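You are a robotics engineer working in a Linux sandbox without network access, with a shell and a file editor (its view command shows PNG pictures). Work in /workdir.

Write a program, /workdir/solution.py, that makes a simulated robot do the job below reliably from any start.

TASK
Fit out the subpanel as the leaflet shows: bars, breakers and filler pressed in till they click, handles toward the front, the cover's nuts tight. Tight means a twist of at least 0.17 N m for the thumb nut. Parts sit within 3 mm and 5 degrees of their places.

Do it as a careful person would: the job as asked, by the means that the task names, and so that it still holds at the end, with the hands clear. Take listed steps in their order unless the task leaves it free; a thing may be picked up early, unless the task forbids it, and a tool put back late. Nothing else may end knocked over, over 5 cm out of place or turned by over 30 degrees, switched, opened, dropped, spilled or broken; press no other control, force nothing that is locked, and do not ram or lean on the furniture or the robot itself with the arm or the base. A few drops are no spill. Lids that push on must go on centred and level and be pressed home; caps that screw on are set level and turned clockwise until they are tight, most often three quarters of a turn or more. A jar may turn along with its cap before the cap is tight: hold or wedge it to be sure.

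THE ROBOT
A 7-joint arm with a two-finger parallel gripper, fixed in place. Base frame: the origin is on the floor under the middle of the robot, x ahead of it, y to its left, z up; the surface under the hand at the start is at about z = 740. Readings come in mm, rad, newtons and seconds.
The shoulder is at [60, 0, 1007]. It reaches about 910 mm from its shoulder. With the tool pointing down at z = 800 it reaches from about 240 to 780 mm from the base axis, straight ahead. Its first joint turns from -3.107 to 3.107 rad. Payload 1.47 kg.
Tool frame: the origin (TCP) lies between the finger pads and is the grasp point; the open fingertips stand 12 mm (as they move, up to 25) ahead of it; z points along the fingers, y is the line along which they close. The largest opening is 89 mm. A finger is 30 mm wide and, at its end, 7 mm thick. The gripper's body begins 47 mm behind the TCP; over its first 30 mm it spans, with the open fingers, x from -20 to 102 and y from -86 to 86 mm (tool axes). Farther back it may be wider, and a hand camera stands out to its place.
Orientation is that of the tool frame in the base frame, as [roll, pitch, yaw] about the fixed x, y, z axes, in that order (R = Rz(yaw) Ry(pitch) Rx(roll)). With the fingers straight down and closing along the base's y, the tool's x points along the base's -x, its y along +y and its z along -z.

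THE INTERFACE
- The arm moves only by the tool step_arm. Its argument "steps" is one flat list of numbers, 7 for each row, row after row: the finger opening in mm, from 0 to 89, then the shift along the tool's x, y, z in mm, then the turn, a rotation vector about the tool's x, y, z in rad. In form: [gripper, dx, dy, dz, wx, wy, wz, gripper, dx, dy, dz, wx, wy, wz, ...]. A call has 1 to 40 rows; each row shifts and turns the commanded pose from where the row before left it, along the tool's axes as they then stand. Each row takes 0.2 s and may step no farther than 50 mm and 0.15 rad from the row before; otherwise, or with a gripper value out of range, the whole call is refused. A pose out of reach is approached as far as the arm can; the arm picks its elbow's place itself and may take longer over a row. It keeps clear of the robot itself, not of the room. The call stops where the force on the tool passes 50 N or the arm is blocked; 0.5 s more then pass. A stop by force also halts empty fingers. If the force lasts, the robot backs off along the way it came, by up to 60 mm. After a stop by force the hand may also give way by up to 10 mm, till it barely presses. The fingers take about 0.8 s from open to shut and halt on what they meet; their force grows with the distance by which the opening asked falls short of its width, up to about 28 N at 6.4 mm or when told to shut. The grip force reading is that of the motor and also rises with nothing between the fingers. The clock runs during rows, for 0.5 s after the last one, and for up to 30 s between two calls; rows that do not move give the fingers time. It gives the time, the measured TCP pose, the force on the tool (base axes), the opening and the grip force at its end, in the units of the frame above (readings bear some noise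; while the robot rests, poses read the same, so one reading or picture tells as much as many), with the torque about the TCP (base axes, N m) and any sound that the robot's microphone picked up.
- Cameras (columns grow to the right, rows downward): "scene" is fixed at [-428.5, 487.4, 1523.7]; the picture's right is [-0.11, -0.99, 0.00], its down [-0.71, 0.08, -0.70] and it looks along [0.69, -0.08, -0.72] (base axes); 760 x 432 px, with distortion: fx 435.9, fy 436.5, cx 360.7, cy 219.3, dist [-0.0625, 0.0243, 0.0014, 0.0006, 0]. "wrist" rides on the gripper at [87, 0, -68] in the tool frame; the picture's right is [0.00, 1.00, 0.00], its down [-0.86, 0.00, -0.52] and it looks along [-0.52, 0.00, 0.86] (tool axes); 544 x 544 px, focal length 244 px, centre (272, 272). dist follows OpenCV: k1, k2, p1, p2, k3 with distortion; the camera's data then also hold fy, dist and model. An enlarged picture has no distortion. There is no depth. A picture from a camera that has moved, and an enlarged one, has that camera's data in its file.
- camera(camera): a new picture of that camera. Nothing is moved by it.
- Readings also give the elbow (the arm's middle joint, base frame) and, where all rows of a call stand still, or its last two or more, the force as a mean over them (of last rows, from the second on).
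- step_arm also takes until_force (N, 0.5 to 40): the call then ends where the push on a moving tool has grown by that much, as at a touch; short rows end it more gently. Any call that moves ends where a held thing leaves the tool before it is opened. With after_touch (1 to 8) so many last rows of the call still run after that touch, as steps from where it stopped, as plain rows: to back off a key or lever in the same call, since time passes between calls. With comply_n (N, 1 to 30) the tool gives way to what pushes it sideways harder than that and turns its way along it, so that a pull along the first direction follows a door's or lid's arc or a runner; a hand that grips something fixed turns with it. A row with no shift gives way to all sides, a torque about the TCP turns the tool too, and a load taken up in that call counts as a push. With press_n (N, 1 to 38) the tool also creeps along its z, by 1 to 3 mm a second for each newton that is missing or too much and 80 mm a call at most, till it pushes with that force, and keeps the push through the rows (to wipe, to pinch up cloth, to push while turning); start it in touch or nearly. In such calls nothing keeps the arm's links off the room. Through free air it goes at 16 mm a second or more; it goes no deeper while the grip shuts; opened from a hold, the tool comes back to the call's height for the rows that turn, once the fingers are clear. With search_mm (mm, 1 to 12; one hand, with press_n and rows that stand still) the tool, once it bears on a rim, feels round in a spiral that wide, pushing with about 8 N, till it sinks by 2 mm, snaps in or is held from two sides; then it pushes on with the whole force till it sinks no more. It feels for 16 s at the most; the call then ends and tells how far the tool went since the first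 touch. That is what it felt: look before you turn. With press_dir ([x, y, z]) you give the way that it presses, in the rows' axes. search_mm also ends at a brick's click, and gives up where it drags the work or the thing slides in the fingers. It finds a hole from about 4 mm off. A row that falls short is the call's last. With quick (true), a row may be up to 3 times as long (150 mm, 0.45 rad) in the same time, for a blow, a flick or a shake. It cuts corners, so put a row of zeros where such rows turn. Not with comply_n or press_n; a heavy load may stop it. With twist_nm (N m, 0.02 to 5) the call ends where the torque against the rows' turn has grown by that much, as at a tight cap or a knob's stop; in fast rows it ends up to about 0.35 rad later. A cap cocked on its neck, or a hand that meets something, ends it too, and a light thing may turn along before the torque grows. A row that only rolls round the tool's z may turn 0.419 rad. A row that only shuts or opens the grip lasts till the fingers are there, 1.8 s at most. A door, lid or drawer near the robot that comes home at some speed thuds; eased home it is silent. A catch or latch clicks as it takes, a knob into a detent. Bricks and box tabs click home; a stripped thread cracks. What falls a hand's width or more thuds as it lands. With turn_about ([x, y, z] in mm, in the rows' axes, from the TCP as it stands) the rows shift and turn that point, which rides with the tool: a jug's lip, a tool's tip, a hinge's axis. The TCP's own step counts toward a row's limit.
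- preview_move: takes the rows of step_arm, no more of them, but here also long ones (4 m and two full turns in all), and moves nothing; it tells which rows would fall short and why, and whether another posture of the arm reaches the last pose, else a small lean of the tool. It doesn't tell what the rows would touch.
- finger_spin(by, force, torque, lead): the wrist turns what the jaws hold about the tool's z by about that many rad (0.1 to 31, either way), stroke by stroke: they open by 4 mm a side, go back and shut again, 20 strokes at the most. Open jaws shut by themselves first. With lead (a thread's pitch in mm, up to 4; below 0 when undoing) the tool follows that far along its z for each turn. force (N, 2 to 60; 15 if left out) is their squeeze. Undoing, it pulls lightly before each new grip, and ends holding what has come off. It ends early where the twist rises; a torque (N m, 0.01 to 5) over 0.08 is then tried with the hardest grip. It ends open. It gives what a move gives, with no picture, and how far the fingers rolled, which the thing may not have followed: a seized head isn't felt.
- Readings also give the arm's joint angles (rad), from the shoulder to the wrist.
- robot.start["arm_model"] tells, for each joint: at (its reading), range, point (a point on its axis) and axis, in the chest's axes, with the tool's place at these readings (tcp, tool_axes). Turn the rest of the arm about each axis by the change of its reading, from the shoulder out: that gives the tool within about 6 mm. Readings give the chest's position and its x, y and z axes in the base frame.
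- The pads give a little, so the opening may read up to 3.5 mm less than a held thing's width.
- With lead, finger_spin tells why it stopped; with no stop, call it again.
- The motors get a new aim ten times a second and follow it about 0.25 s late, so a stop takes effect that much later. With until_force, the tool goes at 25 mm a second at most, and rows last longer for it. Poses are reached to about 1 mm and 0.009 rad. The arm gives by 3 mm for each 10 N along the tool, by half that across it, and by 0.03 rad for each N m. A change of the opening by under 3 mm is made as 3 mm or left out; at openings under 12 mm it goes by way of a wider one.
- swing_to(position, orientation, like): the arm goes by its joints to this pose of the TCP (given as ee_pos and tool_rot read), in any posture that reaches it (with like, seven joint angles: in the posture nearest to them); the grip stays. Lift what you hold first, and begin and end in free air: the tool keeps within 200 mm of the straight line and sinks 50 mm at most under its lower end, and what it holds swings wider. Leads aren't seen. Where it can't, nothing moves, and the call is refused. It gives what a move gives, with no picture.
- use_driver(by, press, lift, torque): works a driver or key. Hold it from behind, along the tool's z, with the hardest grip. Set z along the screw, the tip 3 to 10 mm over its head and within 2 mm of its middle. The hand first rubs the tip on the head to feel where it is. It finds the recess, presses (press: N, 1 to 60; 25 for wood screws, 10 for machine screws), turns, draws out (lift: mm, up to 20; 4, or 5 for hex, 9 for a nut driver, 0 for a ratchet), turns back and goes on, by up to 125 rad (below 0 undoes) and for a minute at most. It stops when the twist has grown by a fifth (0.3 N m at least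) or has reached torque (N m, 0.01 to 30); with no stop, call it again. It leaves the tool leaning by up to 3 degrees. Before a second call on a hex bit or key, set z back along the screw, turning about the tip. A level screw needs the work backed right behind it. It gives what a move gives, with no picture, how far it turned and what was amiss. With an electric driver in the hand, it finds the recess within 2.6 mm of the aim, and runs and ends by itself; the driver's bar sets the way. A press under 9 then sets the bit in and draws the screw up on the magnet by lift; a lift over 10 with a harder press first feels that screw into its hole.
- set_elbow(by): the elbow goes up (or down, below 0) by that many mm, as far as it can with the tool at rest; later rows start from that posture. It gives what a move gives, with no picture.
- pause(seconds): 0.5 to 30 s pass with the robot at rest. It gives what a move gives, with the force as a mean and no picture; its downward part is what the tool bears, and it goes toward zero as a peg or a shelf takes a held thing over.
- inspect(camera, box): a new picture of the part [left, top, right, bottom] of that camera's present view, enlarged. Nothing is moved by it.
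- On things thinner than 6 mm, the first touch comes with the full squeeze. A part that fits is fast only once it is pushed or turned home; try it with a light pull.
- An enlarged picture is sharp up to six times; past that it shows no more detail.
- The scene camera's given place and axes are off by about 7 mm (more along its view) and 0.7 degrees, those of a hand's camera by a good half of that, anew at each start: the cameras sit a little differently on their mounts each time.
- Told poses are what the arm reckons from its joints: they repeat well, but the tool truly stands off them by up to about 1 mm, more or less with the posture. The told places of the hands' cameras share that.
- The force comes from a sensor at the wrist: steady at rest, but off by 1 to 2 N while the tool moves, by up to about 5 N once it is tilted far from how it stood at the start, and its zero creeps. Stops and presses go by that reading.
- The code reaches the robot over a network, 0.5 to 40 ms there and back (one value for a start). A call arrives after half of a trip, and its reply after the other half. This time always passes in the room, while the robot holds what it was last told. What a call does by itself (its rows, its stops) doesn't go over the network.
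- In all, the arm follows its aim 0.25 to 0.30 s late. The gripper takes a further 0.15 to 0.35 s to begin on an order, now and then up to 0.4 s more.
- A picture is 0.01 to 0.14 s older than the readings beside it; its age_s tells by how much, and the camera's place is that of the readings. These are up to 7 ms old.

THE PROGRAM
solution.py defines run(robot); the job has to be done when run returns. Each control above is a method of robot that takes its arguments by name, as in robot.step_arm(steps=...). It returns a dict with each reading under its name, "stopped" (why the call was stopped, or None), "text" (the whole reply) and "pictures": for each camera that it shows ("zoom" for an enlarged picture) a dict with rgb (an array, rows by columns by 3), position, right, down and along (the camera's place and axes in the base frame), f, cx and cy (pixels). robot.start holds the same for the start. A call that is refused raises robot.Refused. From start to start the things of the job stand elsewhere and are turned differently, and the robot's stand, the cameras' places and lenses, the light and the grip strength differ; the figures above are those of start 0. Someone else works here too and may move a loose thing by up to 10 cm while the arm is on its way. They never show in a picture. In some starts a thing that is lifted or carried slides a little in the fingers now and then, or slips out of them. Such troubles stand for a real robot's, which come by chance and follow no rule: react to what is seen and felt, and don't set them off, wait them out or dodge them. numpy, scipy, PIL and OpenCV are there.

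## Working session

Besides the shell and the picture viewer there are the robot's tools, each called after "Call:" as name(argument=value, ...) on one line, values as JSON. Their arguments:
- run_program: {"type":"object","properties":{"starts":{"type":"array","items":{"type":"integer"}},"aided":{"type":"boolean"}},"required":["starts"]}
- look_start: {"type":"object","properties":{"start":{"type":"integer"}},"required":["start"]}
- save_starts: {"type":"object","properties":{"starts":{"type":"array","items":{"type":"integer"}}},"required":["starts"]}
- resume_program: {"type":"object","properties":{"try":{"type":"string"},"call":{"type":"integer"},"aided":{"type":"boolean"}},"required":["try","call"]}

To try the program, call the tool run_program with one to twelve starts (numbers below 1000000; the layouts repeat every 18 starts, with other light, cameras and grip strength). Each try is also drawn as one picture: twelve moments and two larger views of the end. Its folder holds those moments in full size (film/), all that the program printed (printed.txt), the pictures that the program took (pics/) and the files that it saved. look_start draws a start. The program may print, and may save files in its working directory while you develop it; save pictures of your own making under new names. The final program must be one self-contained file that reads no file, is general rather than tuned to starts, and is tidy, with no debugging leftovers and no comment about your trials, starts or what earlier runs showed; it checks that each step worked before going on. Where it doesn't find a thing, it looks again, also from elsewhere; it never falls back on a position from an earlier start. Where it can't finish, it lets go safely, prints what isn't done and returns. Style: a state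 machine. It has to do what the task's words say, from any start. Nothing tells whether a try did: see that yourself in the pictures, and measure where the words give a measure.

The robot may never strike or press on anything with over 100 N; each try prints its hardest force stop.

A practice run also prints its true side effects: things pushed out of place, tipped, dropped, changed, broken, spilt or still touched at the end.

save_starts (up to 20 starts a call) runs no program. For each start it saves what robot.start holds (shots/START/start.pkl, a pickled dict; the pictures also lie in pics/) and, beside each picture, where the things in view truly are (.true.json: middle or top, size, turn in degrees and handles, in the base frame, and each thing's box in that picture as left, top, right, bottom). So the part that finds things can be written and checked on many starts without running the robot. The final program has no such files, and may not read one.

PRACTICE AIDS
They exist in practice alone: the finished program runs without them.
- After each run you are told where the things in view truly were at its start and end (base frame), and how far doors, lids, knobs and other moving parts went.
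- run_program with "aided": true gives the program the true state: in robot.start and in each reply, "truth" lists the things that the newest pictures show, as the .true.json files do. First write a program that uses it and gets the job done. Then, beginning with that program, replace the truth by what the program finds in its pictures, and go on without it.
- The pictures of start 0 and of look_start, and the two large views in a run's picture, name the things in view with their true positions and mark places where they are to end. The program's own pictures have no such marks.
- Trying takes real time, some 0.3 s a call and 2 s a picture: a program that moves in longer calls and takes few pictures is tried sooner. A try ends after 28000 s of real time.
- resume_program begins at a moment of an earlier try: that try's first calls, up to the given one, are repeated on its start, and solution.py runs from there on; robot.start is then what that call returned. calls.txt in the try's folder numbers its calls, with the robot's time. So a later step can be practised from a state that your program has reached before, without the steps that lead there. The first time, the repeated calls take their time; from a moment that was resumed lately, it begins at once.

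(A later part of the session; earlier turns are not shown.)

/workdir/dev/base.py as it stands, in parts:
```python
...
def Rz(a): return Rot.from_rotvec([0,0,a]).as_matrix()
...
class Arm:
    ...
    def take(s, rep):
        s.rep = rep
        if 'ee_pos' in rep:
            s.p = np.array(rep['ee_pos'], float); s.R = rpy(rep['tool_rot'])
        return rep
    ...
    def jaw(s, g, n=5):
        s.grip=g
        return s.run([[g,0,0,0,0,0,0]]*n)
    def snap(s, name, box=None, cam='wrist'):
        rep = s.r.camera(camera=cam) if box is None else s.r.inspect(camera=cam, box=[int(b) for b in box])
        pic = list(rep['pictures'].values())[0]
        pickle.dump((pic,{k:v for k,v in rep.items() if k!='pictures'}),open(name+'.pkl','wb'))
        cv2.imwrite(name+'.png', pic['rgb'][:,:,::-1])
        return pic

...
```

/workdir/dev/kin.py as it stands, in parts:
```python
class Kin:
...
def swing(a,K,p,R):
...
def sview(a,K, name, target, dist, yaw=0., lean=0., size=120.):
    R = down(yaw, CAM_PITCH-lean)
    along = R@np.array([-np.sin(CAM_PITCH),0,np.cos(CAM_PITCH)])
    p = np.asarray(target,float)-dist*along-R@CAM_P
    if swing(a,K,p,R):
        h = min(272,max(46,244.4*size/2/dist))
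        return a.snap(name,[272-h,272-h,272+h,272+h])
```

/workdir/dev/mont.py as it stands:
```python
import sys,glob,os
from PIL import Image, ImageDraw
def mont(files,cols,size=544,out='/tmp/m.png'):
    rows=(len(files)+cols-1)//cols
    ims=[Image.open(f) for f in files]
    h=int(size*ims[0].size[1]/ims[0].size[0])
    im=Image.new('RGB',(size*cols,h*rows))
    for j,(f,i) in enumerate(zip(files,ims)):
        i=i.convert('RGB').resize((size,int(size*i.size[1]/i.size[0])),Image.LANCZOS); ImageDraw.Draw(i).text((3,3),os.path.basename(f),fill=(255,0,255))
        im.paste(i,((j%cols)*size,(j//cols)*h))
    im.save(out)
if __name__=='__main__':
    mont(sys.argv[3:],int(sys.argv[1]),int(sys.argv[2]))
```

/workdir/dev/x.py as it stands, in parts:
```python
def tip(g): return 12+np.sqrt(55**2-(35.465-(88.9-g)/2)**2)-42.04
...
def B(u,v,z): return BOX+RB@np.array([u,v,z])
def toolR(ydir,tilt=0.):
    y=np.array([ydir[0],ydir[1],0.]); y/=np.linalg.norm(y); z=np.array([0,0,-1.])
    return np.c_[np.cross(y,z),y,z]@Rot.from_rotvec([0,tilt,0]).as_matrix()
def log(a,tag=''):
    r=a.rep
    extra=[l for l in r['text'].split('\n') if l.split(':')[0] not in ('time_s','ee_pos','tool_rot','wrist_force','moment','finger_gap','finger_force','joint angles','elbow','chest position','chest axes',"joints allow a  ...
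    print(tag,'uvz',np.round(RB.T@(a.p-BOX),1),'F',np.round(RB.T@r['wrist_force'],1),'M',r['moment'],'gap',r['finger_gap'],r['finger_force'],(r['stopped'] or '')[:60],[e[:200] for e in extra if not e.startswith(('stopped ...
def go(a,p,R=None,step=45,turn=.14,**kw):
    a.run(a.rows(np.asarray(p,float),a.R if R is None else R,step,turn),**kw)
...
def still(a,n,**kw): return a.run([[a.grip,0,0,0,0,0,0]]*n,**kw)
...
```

View /tmp/m.png

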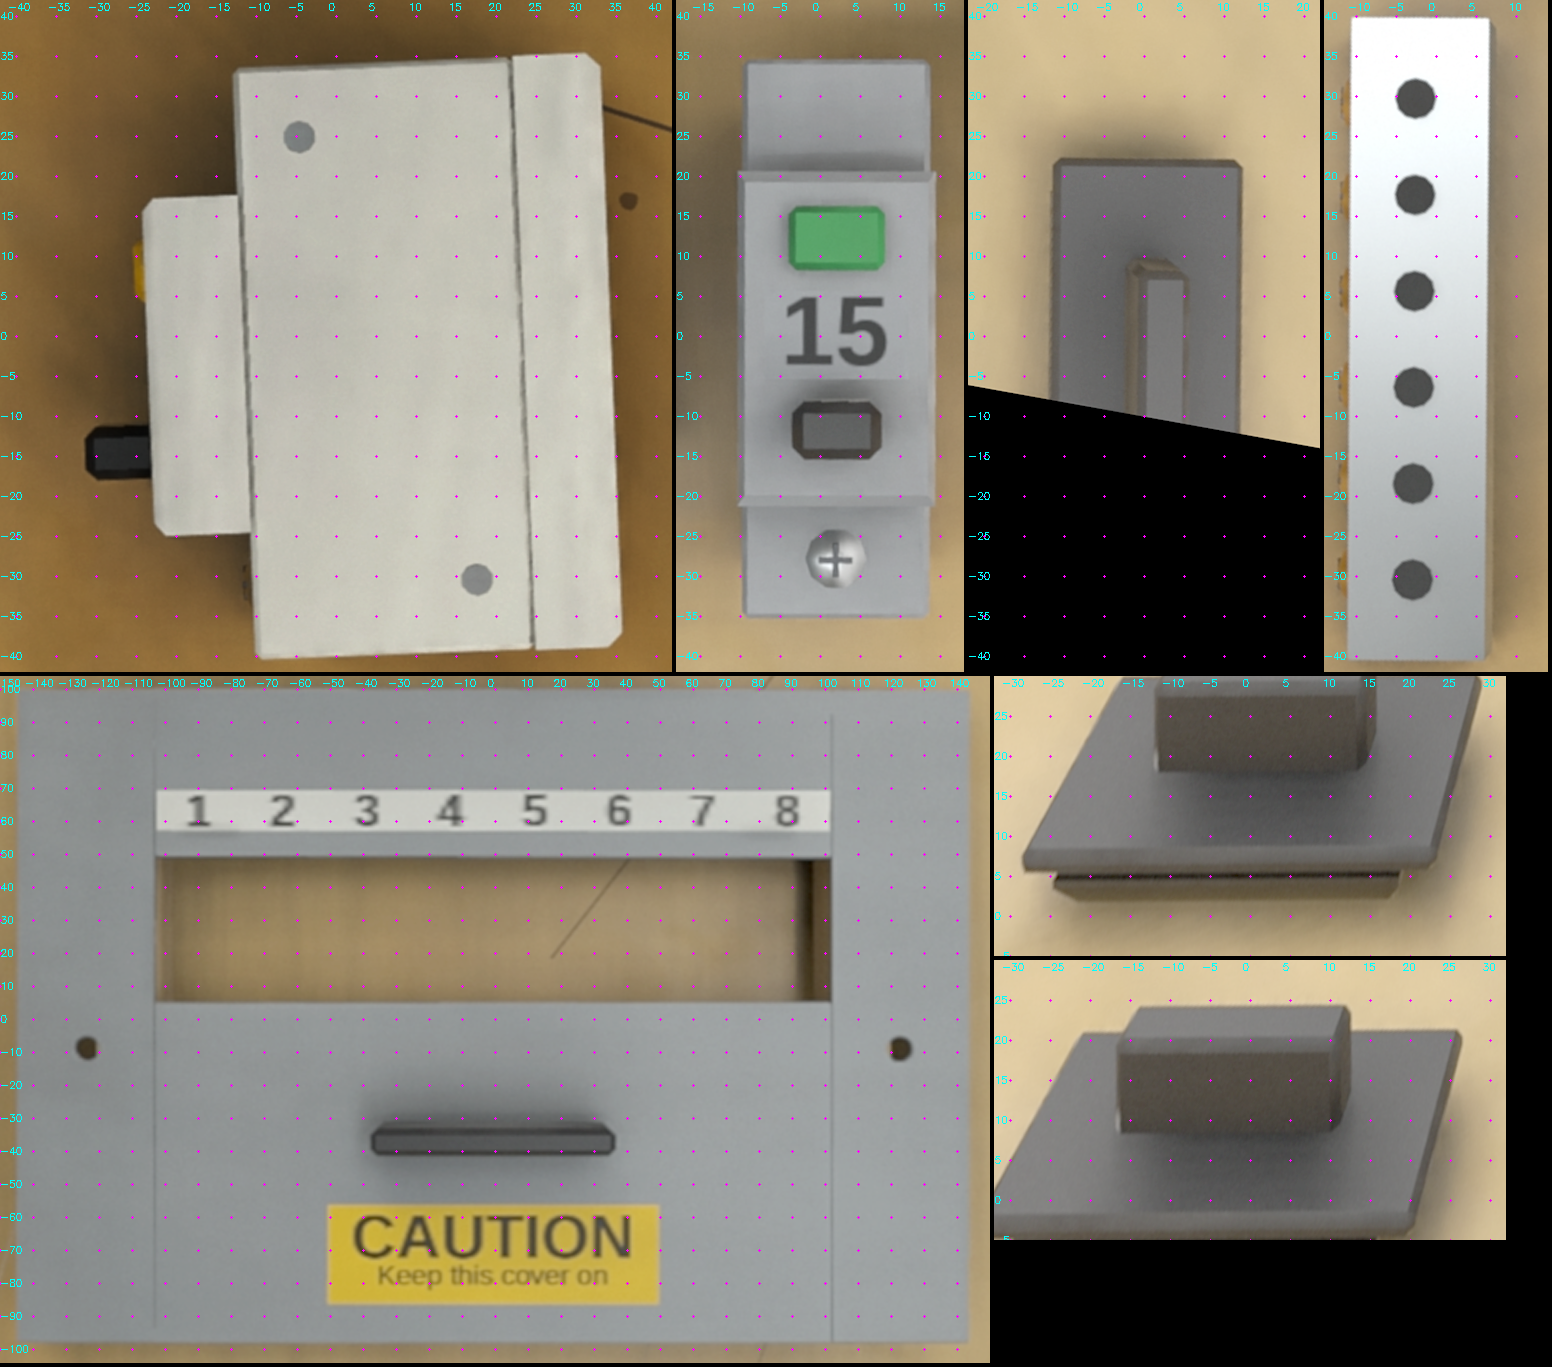

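```bash
cd /workdir
cat >> dev/x.py <<'EOF'
def grab(a,K,p,R,g0,g,name=None):
    swing(a,K,p+[0,0,120],R); a.jaw(g0,5)
    go(a,p+[0,0,10],R); go(a,p,R,5); a.jaw(0,7); log(a,'grip')
    go(a,p+[0,0,110],R,15); log(a,'lift')
    if name: a.snap(name,[136,200,408,472])
def put(a,p,R,name,fs):
    go(a,p+[0,0,100],R,25); go(a,p+[0,0,20],R,15); go(a,p+[0,0,20],R); log(a,'pre'); a.snap(name)
    go(a,p-[0,0,5],R,2,until_force=4); log(a,'touch'); print('  dz',a.p[2]-p[2])
    for f in fs:
        still(a,8,press_n=f); log(a,'press%d'%f)
EOF
cat > dev/e1.py <<'EOF'
def run(robot):
    a = Arm(robot); K=Kin(robot.start)
    grab(a,K,np.array([295.3,-38.7,740+6+tip(10)]),toolR([0,1,0]),30,10,'barheld')
    R=toolR(RB[:,1]); put(a,B(55,-60.5,21+6+tip(10)),R,'barpre',(8,12,16,20,25))
    go(a,a.p+[0,0,10],a.R,2,until_force=6); log(a,'pull')
    a.jaw(18,5); log(a,'open'); go(a,a.p+[0,0,140],R,20); log(a,'up')
    grab(a,K,np.array([450.3,293.6+36,740+20+3+tip(8)]),toolR([0,1,0]),30,8,'covheld')
    R=toolR(-RB[:,1]); go(a,a.p+[0,0,30]); put(a,B(0,-36,71+3+tip(8)),R,'covpre',(5,))
    a.jaw(25,5); log(a,'open'); go(a,a.p+[0,0,100],R,20); log(a,'up')
    sview(a,K,'cov',B(0,0,70),280,np.pi,0,330)
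    R=toolR([1,0,0])
    grab(a,K,np.array([288.3,-150.7,740+4+tip(25)]),R,45,25,'nutheld')
    put(a,B(124,-10.5,71+4+tip(25)),R,'nutpre',(4,))
    for i in range(3):
        a.take(robot.finger_spin(by=20,force=20,torque=0.3,lead=1.0)); a.grip=a.rep['finger_gap']; log(a,'spin'); print(a.rep['time_s'])
        if i==0: a.snap('nutdone',[136,200,408,472])
    go(a,a.p+[0,0,100])
    Rp=Rz(np.radians(-29))
    grab(a,K,np.array([474.3,-453.7,740+9.5+tip(8)]),toolR(Rp[:,0]),25,8,'filheld')
    R=toolR(RB[:,0]); put(a,B(88.9,26.5,71-6+9.5+tip(8)),R,'filpre',(6,10,15,20))
    a.jaw(18,5); log(a,'open'); go(a,a.p+[0,0,140],R,20); log(a,'up')
    sview(a,K,'end',B(100,0,70),250,np.pi,0.4,130)
EOF
cat dev/base.py dev/kin.py dev/x.py dev/e1.py > solution.py; tail -2 runs/009_start1/calls.txt
```

```text
42 57.4 s inspect
43 59.2 s step_arm
```

Call:
resume_program(try="009_start1", call=43)

```text
start 1: the program ran to its end; ended at 347 s after 77 calls; force stops 0; side effects: none; picture: runs/010_start1/film.png
truly, at the start (base frame, mm): panel cover middle [450.0, 295.0, 769.0], turned -180.0 degrees; terminal bar middle [297.0, 58.0, 745.0], turned 139.0 degrees; terminal bar middle [301.0, -91.0, 745.0], turned -19.0 degrees; double breaker middle [578.0, -372.0, 774.0], turned -68.0 degrees; arc fault breaker middle [392.0, -185.0, 774.0], turned -93.0 degrees; single breaker middle [462.0, -240.0, 774.0], turned -93.0 degrees; ground fault breaker middle [308.0, -377.0, 752.0], turned -45.0 degrees; single breaker middle [448.0, -318.0, 774.0], turned -90.0 degrees; arc fault breaker middle [581.0, -220.0, 752.0], turned -121.0 degrees; filler plate middle [474.0, -452.0, 750.0], turned -29.0 degrees; thumb nut middle [279.0, -208.0, 747.0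], turned -79.0 degrees; thumb nut middle [288.0, -149.0, 747.0], turned -155.0 degrees
truly, at the end (base frame, mm): panel cover middle [449.0, 79.0, 821.0], turned -104.0 degrees; terminal bar middle [297.0, 58.0, 745.0], turned 139.0 degrees; terminal bar middle [316.0, -41.0, 749.0], turned -15.0 degrees; double breaker middle [578.0, -372.0, 774.0], turned -68.0 degrees; arc fault breaker middle [392.0, -185.0, 774.0], turned -93.0 degrees; single breaker middle [462.0, -240.0, 774.0], turned -93.0 degrees; ground fault breaker middle [308.0, -377.0, 752.0], turned -45.0 degrees; single breaker middle [448.0, -318.0, 774.0], turned -90.0 degrees; arc fault breaker middle [581.0, -220.0, 752.0], turned -121.0 degrees; filler plate middle [421.0, -493.0, 750.0], turned -34.0 degrees; thumb nut middle [279.0, -208.0, 747.0], turned -79.0 degrees; thumb nut middle [470.0, -123.0, 819.0], turned -155.0 degrees; subpanel leaflet middle [737.0, 148.0, 873.0], turned -97.0 degrees
.2 -0.1 -0.4] M [0.03, -0.01, -0.02] gap 24.8 0.2  ['out of reach, approached as far as the arm can: row 1 (row 1: joint 2, 7 at its end (1 is at the shoulder); short by 15.0 mm and 0.07 rad)']
swing [0.2 0.1 0.2] [-0.   -0.69  0.    2.8   0.    0.49 -0.01] [-0.02 -0.69  0.02  2.79  0.03  0.49 -0.02] 136.8 None
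swing [ 0.1 -0.4 -0.1] [-0.58 -0.61  0.    2.82 -0.    0.93 -2.15] [-0.58 -0.61 -0.    2.82 -0.    0.93 -2.15] 140.0 None
grip uvz [ 149.7 -192.4   28.9] F [-0.  -0.4  0.3] M [0.01, -0.05, -0.01] gap 24.8 28.3  
lift uvz [ 149.6 -192.6  139.3] F [ 0.3 -0.3  0. ] M [0.04, -0.05, -0.02] gap 24.8 27.6  
pre uvz [123.7 -10.1 120.1] F [ 0.2 -0.2  0.2] M [0.03, -0.03, -0.01] gap 24.8 28.1  
touch uvz [124.1 -10.1 107. ] F [0.1 0.1 0.3] M [0.02, -0.02, -0.02] gap 24.8 27.8 stopped in row 9: the force on the tool changed by as much a 
  dz 7.152435151484497
press4 uvz [124.1 -10.1 107. ] F [-0.2 -0.9  2.7] M [0.02, 0.01, -0.02] gap 24.8 28.4  
spin uvz [122.8 -10.1 104.1] F [-0.1 -0.3  0.3] M [-0.02, -0.04, -0.01] gap 38.0 0.0  ['fingers rolled: 20.001', 'strokes: 7']
223.5
spin uvz [122.6  -9.7 101.6] F [ 0.2 -0.5  0.2] M [0.04, -0.07, -0.01] gap 37.5 0.0  ['fingers rolled: 15.882', 'strokes: 6']
285.4
spin uvz [122.7  -9.9 101.1] F [ 0.4 -0.4  0.2] M [0.05, -0.04, 0.0] gap 37.5 0.0 the twist at the wrist rose to the torque asked for ['fingers rolled: 1.885', 'strokes: 3']
309.8
swing [-0.2 -0.2 -0.4] [-0.83  0.55  0.    1.5  -0.    1.09 -1.9 ] [-0.83  0.56  0.    1.49 -0.    1.1  -1.89] 314.6 None
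grip uvz [451.7  -6.5  32.8] F [ 0.1 -0.6  0.1] M [0.01, -0.08, 0.0] gap 0.0 22.8  
lift uvz [453.   -6.4 144.9] F [ 0.2 -0.6 -0.3] M [0.02, -0.08, -0.01] gap 0.0 22.7  
pre uvz [ 88.3  26.9 119. ] F [0. 0. 0.] M [-0.01, 0.0, 0.0] gap 0.0 22.5  
touch uvz [88.7 26.9 94.1] F [-0.  -0.5  0.1] M [-0.01, -0.06, -0.01] gap 0.0 23.1  
  dz -5.133622985886177
press6 uvz [88.7 27.5 79.6] F [-0.2 -1.6  3.4] M [0.07, 0.01, 0.0] gap 0.0 22.9  
press10 uvz [88.8 27.3 65.8] F [-0.6  0.1  3.6] M [0.06, -0.02, -0.02] gap 0.0 22.7  
press15 uvz [88.6 27.7 56. ] F [-2.  -5.5 15.3] M [0.09, 0.04, -0.01] gap 0.0 22.9  
press20 uvz [88.6 27.7 56. ] F [-2.5 -8.9 21.6] M [0.13, 0.04, 0.0] gap 0.0 22.8  
open uvz [88.8 28.  56.5] F [1.3 1.1 1.5] M [0.01, -0.09, -0.02] gap 17.7 0.0  
up uvz [ 88.8  26.6 185.6] F [-0.  -0.3  0.4] M [0.0, -0.03, -0.01] gap 17.9 0.0  
swing [-0.4  0.2  0.4] [-0.24 -0.14  0.    2.26  0.04  0.89 -0.27] [-0.24 -0.15 -0.    2.26  0.04  0.88 -0.26] 347.2 None
```

```bash
cd /workdir; d=$(ls -d runs/*_start1 | tail -1); head -24 $d/printed.txt | cut -c1-200; cd $d; python3 /workdir/dev/mont.py 3 400 barheld.png barpre.png covheld.png covpre.png nutheld.png nutdone.png
```

```text
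swing [-0.1 -0.3  0.4] [-0.16 -0.78  0.    2.91 -0.    1.02  2.98] [-0.18 -0.78  0.03  2.91  0.02  1.02  2.97] 60.8 None
grip uvz [  37.5 -184.9   30.8] F [-0.2 -0.1 -0.5] M [-0.03, -0.01, 0.0] gap 9.9 27.8  
lift uvz [  36.8 -186.4  141.7] F [-0.1 -0.4 -0.2] M [-0.02, -0.06, -0.01] gap 9.9 28.4  
pre uvz [  39.8 -166.1  143.1] F [-0.  -0.3 -0.3] M [0.0, -0.04, -0.01] gap 9.9 28.1  ["out of reach, approached as far as the arm can: row 1 (row 1: the arm would meet the robot's body; short by 13.0
touch uvz [  39.1 -165.2  141.9] F [-0.  -0.2 -0.4] M [0.01, -0.03, -0.01] gap 9.9 27.6  
  dz 90.08455564850465
press8 uvz [  39.2 -165.3  115.2] F [-0.4 -0.5  0. ] M [-0.05, -0.07, -0.01] gap 9.9 28.0  
press12 uvz [  39.5 -165.    75.2] F [ 0.2 -0.3 -0.2] M [0.03, -0.05, -0.01] gap 9.9 27.0  
press16 uvz [  40.  -163.1   30.7] F [ 0.6 -1.1  9.7] M [0.03, 0.21, -0.04] gap 9.9 28.2  
press20 uvz [  39.9 -162.1   30.6] F [-1.8 -3.7 20. ] M [0.07, 0.23, -0.02] gap 9.9 27.8  
press25 uvz [  40.  -161.5   30.6] F [ 0.1 -5.  25.2] M [0.02, 0.23, -0.01] gap 9.9 28.0  
pull uvz [  39.5 -162.9   30.6] F [0.5 0.1 0.9] M [0.06, -0.11, -0.01] gap 9.9 27.8 stopped in row 2: the force on the tool changed by as much a 
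open uvz [  39.  -164.5   30.7] F [0.  0.  0.1] M [0.0, 0.01, -0.01] gap 17.9 0.1  
up uvz [  41.3 -164.7  131. ] F [ 0.2 -0.3  0.3] M [0.04, -0.03, -0.01] gap 17.9 0.1  ['out of reach, approached as far as the arm can: row 8 (row 8: joint 2, 7 at its end (1 is at the shoulder); shor
swing [-0.2  0.   0.2] [ 0.7   0.2   0.    1.98 -0.    0.97 -2.44] [ 0.64  0.2   0.06  1.97 -0.01  0.98 -2.44] 110.7 None
grip uvz [-330.5  -30.8   47.7] F [ 0.6 -0.8  0.1] M [0.02, -0.51, -0.07] gap 8.1 28.2  
lift uvz [-331.8  -30.   157.9] F [-0.2 -0.6 -4.8] M [0.11, -0.07, -0.01] gap 8.1 27.7  
pre uvz [-80.7 -36.8 193.2] F [-2.6 -0.9 -7.2] M [0.53, -0.01, -0.2] gap 8.1 28.1  ['out of reach, approached as far as the arm can: row 1 (row 1: joint 2, 7 at its end (1 is at the shoulder); short b
touch uvz [-81.4 -36.8 194.4] F [-2.2 -0.9 -7. ] M [0.52, -0.06, -0.15] gap 8.1 27.8 stopped in row 1: the force on the tool changed by as much a ['the forearm leant on something, up to 5 N']
  dz 95.66637701411378
press5 uvz [-81.4 -38.  186.3] F [-1.8  0.5 -4.9] M [0.04, 0.1, 0.0] gap 8.1 28.1  ['out of reach, approached as far as the arm can: row 4 (row 4: joint 2, 7 at its end (1 is at the shoulder); short b
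open uvz [-81.6 -38.1 186.9] F [ 0.4 -0.2 -0.3] M [0.07, -0.03, -0.01] gap 24.8 0.0  
up uvz [-82.2 -38.8 187.9] F [ 0.2 -0.1 -0.4] M [0.03, -0.01, -0.02] gap 24.8 0.2  ['out of reach, approached as far as the arm can: row 1 (row 1: joint 2, 7 at its end (1 is at the shoulder); short b
swing [0.2 0.1 0.2] [-0.   -0.69  0.    2.8   0.    0.49 -0.01] [-0.02 -0.69  0.02  2.79  0.03  0.49 -0.02] 136.8 None
```

View /tmp/m.png

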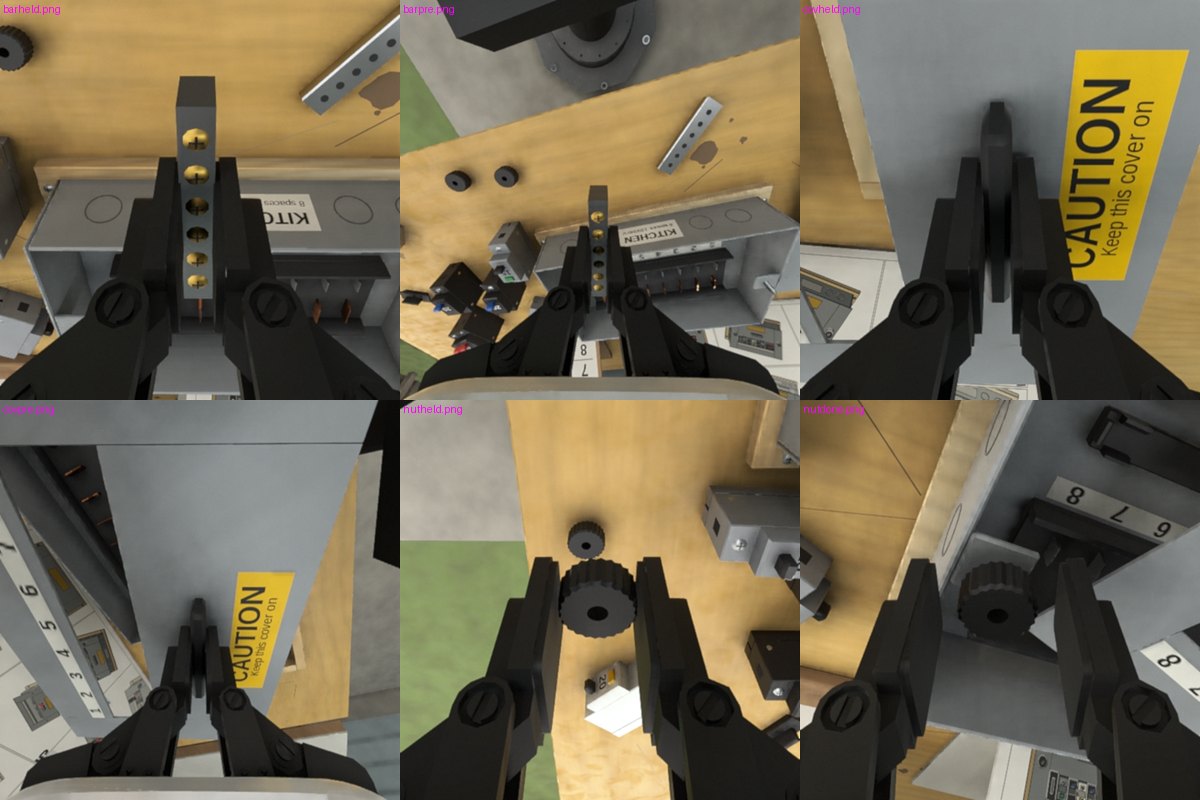

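```bash
cd /workdir
sed -i 's/    go(a,p+\[0,0,100\],R,25); go(a,p+\[0,0,20\],R,15); go(a,p+\[0,0,20\],R); log(a,.pre.); a.snap(name)/    swing(a,Kin(a.r.start),p+[0,0,100],R); go(a,p+[0,0,20],R,15); go(a,p+[0,0,20],R); log(a,"pre"); a.snap(name)/' dev/x.py
cat > dev/e1.py <<'EOF'
def run(robot):
    a = Arm(robot); K=Kin(robot.start)
    grab(a,K,np.array([295.3,-38.7,740+6+tip(10)]),toolR([0,-1,0]),30,10,'barheld')
    R=toolR(RB[:,1]); put(a,B(55,-60.5,21+6+tip(10)),R,'barpre',(8,12,16,20,25))
    a.jaw(18,5); log(a,'open'); go(a,a.p+[0,0,140],R,20); log(a,'up')
    grab(a,K,np.array([450.3,293.6+36,740+20+3+tip(8)]),toolR([0,-1,0]),30,8,'covheld')
    R=toolR(RB[:,1]); go(a,a.p+[0,0,30]); put(a,B(0,-36,71+3+tip(8)),R,'covpre',(5,))
    a.jaw(25,5); log(a,'open'); go(a,a.p+[0,0,100],R,20); log(a,'up')
    sview(a,K,'cov',B(0,0,70),280,np.pi,0,330)
    sview(a,K,'f',[474,-452,750],260,np.pi-.8,0,330)
    t=[x for x in robot.camera(camera='wrist')['truth'] if x['name']=='filler plate'][0]; print(t)
    Rp=Rz(np.radians(t['yaw']))
    grab(a,K,np.array([t['centre'][0]+.3,t['centre'][1]-1.7,740+9.5+tip(8)]),toolR(-Rp[:,0]),25,8,'filheld')
    R=toolR(RB[:,0]); put(a,B(88.9,26.5,71-6+9.5+tip(8)),R,'filpre',(6,10,15,20))
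    a.jaw(18,5); log(a,'open'); go(a,a.p+[0,0,140],R,20); log(a,'up')
    sview(a,K,'end',B(100,0,70),250,np.pi,0.4,130)
EOF
cat dev/base.py dev/kin.py dev/x.py dev/e1.py > solution.py
```

```text
(no output)
```

Call:
resume_program(try="009_start1", call=43, aided=true)

```text
start 1: the program ran to its end; ended at 162 s after 60 calls; force stops 0; side effects: none; picture: runs/011_start1/film.png
truly, at the start (base frame, mm): panel cover middle [450.0, 295.0, 769.0], turned -180.0 degrees; terminal bar middle [297.0, 58.0, 745.0], turned 139.0 degrees; terminal bar middle [301.0, -91.0, 745.0], turned -19.0 degrees; double breaker middle [578.0, -372.0, 774.0], turned -68.0 degrees; arc fault breaker middle [392.0, -185.0, 774.0], turned -93.0 degrees; single breaker middle [462.0, -240.0, 774.0], turned -93.0 degrees; ground fault breaker middle [308.0, -377.0, 752.0], turned -45.0 degrees; single breaker middle [448.0, -318.0, 774.0], turned -90.0 degrees; arc fault breaker middle [581.0, -220.0, 752.0], turned -121.0 degrees; filler plate middle [474.0, -452.0, 750.0], turned -29.0 degrees; thumb nut middle [279.0, -208.0, 747.0], turned -79.0 degrees; thumb nut middle [288.0, -149.0, 747.0], turned -155.0 degrees
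truly, at the end (base frame, mm): panel cover middle [481.0, 1.0, 821.0], turned -90.0 degrees; terminal bar middle [297.0, 58.0, 745.0], turned 139.0 degrees; double breaker middle [578.0, -372.0, 774.0], turned -68.0 degrees; arc fault breaker middle [392.0, -185.0, 774.0], turned -93.0 degrees; single breaker middle [462.0, -240.0, 774.0], turned -93.0 degrees; ground fault breaker middle [308.0, -377.0, 752.0], turned -45.0 degrees; single breaker middle [448.0, -318.0, 774.0], turned -90.0 degrees; arc fault breaker middle [581.0, -220.0, 752.0], turned -121.0 degrees; filler plate middle [507.0, -89.0, 817.0], turned 90.0 degrees; thumb nut middle [279.0, -208.0, 747.0], turned -79.0 degrees; thumb nut middle [288.0, -149.0, 747.0], turned -155.0 degrees; subpanel leaflet middle [737.0, 148.0, 873.0], turned -97.0 degrees
6] F [ 0.3 -0.1  0.1] M [-0.03, -0.05, 0.0] gap 8.1 28.2  
lift uvz [-331.6  -30.3  157.2] F [ 0.1 -0.4 -4.8] M [0.13, -0.04, -0.01] gap 8.1 28.4  
swing [ 0.3 -0.1  0.3] [-0.   -0.25  0.    2.39 -0.    1.   -1.57] [ 0.02 -0.25 -0.02  2.39 -0.01  1.01 -1.56] 112.4 None
pre uvz [  0.8 -36.2 118. ] F [-0.  -0.5 -4.6] M [0.0, 0.06, -0.01] gap 8.1 27.4  
touch uvz [ -0.2 -35.7 100.6] F [ 0.3 -0.1 -3. ] M [0.19, 0.11, 0.02] gap 8.1 27.5 stopped in row 12: the force on the tool changed by as much  
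  dz 1.866377014113823
press5 uvz [-1.000e-01 -3.520e+01  1.007e+02] F [ 0.4 -0.5  0.2] M [0.23, -0.06, 0.05] gap 8.1 28.1  
open uvz [ -0.2 -35.7 100.7] F [ 0.4 -0.2  0.1] M [0.06, -0.03, -0.01] gap 24.8 0.1  
up uvz [ -0.8 -36.1 199.3] F [-0.  -0.5  0.2] M [0.0, -0.06, -0.02] gap 24.8 0.2  
swing [-0.6 -0.2  0.2] [-0.   -0.69  0.    2.8   0.    0.49 -0.01] [-0.01 -0.69  0.    2.8   0.01  0.49 -0.01] 126.9 None
swing [-0.5 -0.2 -0.5] [-0.83  0.16  0.    2.27  0.08  0.17 -0.1 ] [-0.82  0.16 -0.01  2.27  0.1   0.16 -0.12] 128.7 None
{'name': 'filler plate', 'centre': [474.0, -452.0, 750.0], 'size': [24.0, 52.0, 20.0], 'yaw': -29.0, 'tilt': 0, 'foot_top_z': [740.0, 760.0]}
swing [-0.2  0.2 -0.4] [-0.83  0.55  0.    1.5  -0.    1.09  1.25] [-0.83  0.55  0.    1.5   0.    1.09  1.25] 131.1 None
grip uvz [451.8  -6.3  33.4] F [ 0.1 -0.4  0.4] M [0.0, -0.07, -0.01] gap 6.0 26.9  
lift uvz [452.5  -6.1 144.8] F [ 0.3 -0.5  0.1] M [0.04, -0.07, -0.02] gap 6.0 27.2  
swing [0.3 0.5 0.6] [-0.2  -0.01  0.    2.14 -0.    1.02 -0.2 ] [-0.28 -0.01  0.08  2.14  0.    1.02 -0.2 ] 142.1 None
pre uvz [ 88.6  25.9 119.7] F [-0.2  0.   0. ] M [-0.03, 0.0, -0.02] gap 6.0 27.0  
touch uvz [ 88.7  26.2 101.7] F [-0.1 -0.7  0.7] M [0.0, -0.01, -0.01] gap 6.0 27.4 stopped in row 11: the force on the tool changed by as much  
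  dz 2.4663770141138457
press6 uvz [ 88.7  26.3 101.5] F [ 0.5 -5.2  7.3] M [0.1, 0.09, 0.02] gap 6.0 26.8  
press10 uvz [ 88.8  26.3 101.5] F [-0.  -6.2  9.4] M [0.07, 0.12, 0.04] gap 6.0 26.8  
press15 uvz [ 88.8  26.3 101.4] F [-0.3 -9.5 14.9] M [0.11, 0.11, 0.06] gap 6.0 27.1  
press20 uvz [ 88.9  26.  100.5] F [ -1.6 -12.7  19.7] M [0.07, 0.13, 0.02] gap 6.0 27.3  ['heard: snap']
open uvz [ 88.8  25.8 100.6] F [ 0.1 -0.   0.5] M [0.01, -0.02, -0.01] gap 17.9 0.0  
up uvz [ 89.2  26.7 232.2] F [ 0.2 -0.3  0.2] M [0.03, -0.05, -0.02] gap 17.9 0.0  
swing [ 0.4 -0.2 -0. ] [-0.24 -0.14  0.    2.26  0.04  0.89 -0.27] [-0.28 -0.14  0.04  2.25  0.05  0.89 -0.27] 161.7 None
```

```bash
cd /workdir; d=$(ls -d runs/*_start1 | tail -1); head -16 $d/printed.txt | cut -c1-130; cd $d; python3 /workdir/dev/mont.py 3 400 barpre.png covpre.png cov.png filheld.png filpre.png end.png
```

```text
swing [-0.4 -0.4 -0.1] [-0.16 -0.78  0.    2.91 -0.    1.02 -0.16] [-0.16 -0.78 -0.01  2.91 -0.01  1.02 -0.16] 63.2 None
grip uvz [  37.6 -185.6   30.9] F [-0.1  0.   0.2] M [-0.01, 0.0, -0.01] gap 9.9 28.1  
lift uvz [  37.2 -185.9  140.5] F [ 0.1 -0.2 -0.7] M [0.02, -0.02, -0.01] gap 9.9 27.7  
swing [ 0.   0.4 -0.3] [-0.16 -0.25  0.    2.53 -0.    0.86 -1.73] [-0.15 -0.25 -0.    2.53 -0.    0.86 -1.72] 75.3 None
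pre uvz [ 55.  -59.5  72.5] F [ 0.1 -0.1 -0.3] M [0.01, 0.0, 0.0] gap 9.9 27.8  
touch uvz [ 55.5 -60.2  54.2] F [0.4 0.6 0.9] M [0.02, -0.03, -0.01] gap 9.9 27.7 stopped in row 12: the force on the tool changed
  dz 2.3845556485047155
press8 uvz [ 55.4 -60.1  54.1] F [ 0.3 -0.8  8.6] M [0.03, 0.06, -0.01] gap 9.9 27.7  
press12 uvz [ 55.4 -59.7  54. ] F [ 0.3 -2.6 13.5] M [0.08, 0.11, -0.01] gap 9.9 27.9  
press16 uvz [ 55.4 -59.8  54.2] F [-0.2 -3.9 15.9] M [0.02, 0.1, -0.05] gap 9.9 28.5  
press20 uvz [ 55.4 -59.8  54.1] F [ 1.3 -5.4 20.5] M [0.04, 0.17, -0.03] gap 9.9 27.8  
press25 uvz [ 55.7 -59.9  53. ] F [-0.6 -7.9 24.1] M [0.07, 0.17, -0.05] gap 9.9 28.2  ['heard: snap']
open uvz [ 55.7 -59.9  53.1] F [ 0.1 -0.4 -0.1] M [0.02, -0.06, -0.01] gap 17.9 0.0  
up uvz [ 54.9 -61.3 182.2] F [-0.1 -0.2 -0.3] M [-0.01, -0.04, -0.01] gap 17.9 0.1  
swing [0.3 0.6 0.1] [ 0.7   0.2   0.    1.98 -0.    0.97  0.7 ] [ 0.65  0.2   0.06  1.97 -0.02  0.97  0.72] 99.6 None
grip uvz [-331.2  -30.5   48.6] F [ 0.3 -0.1  0.1] M [-0.03, -0.05, 0.0] gap 8.1 28.2  
```

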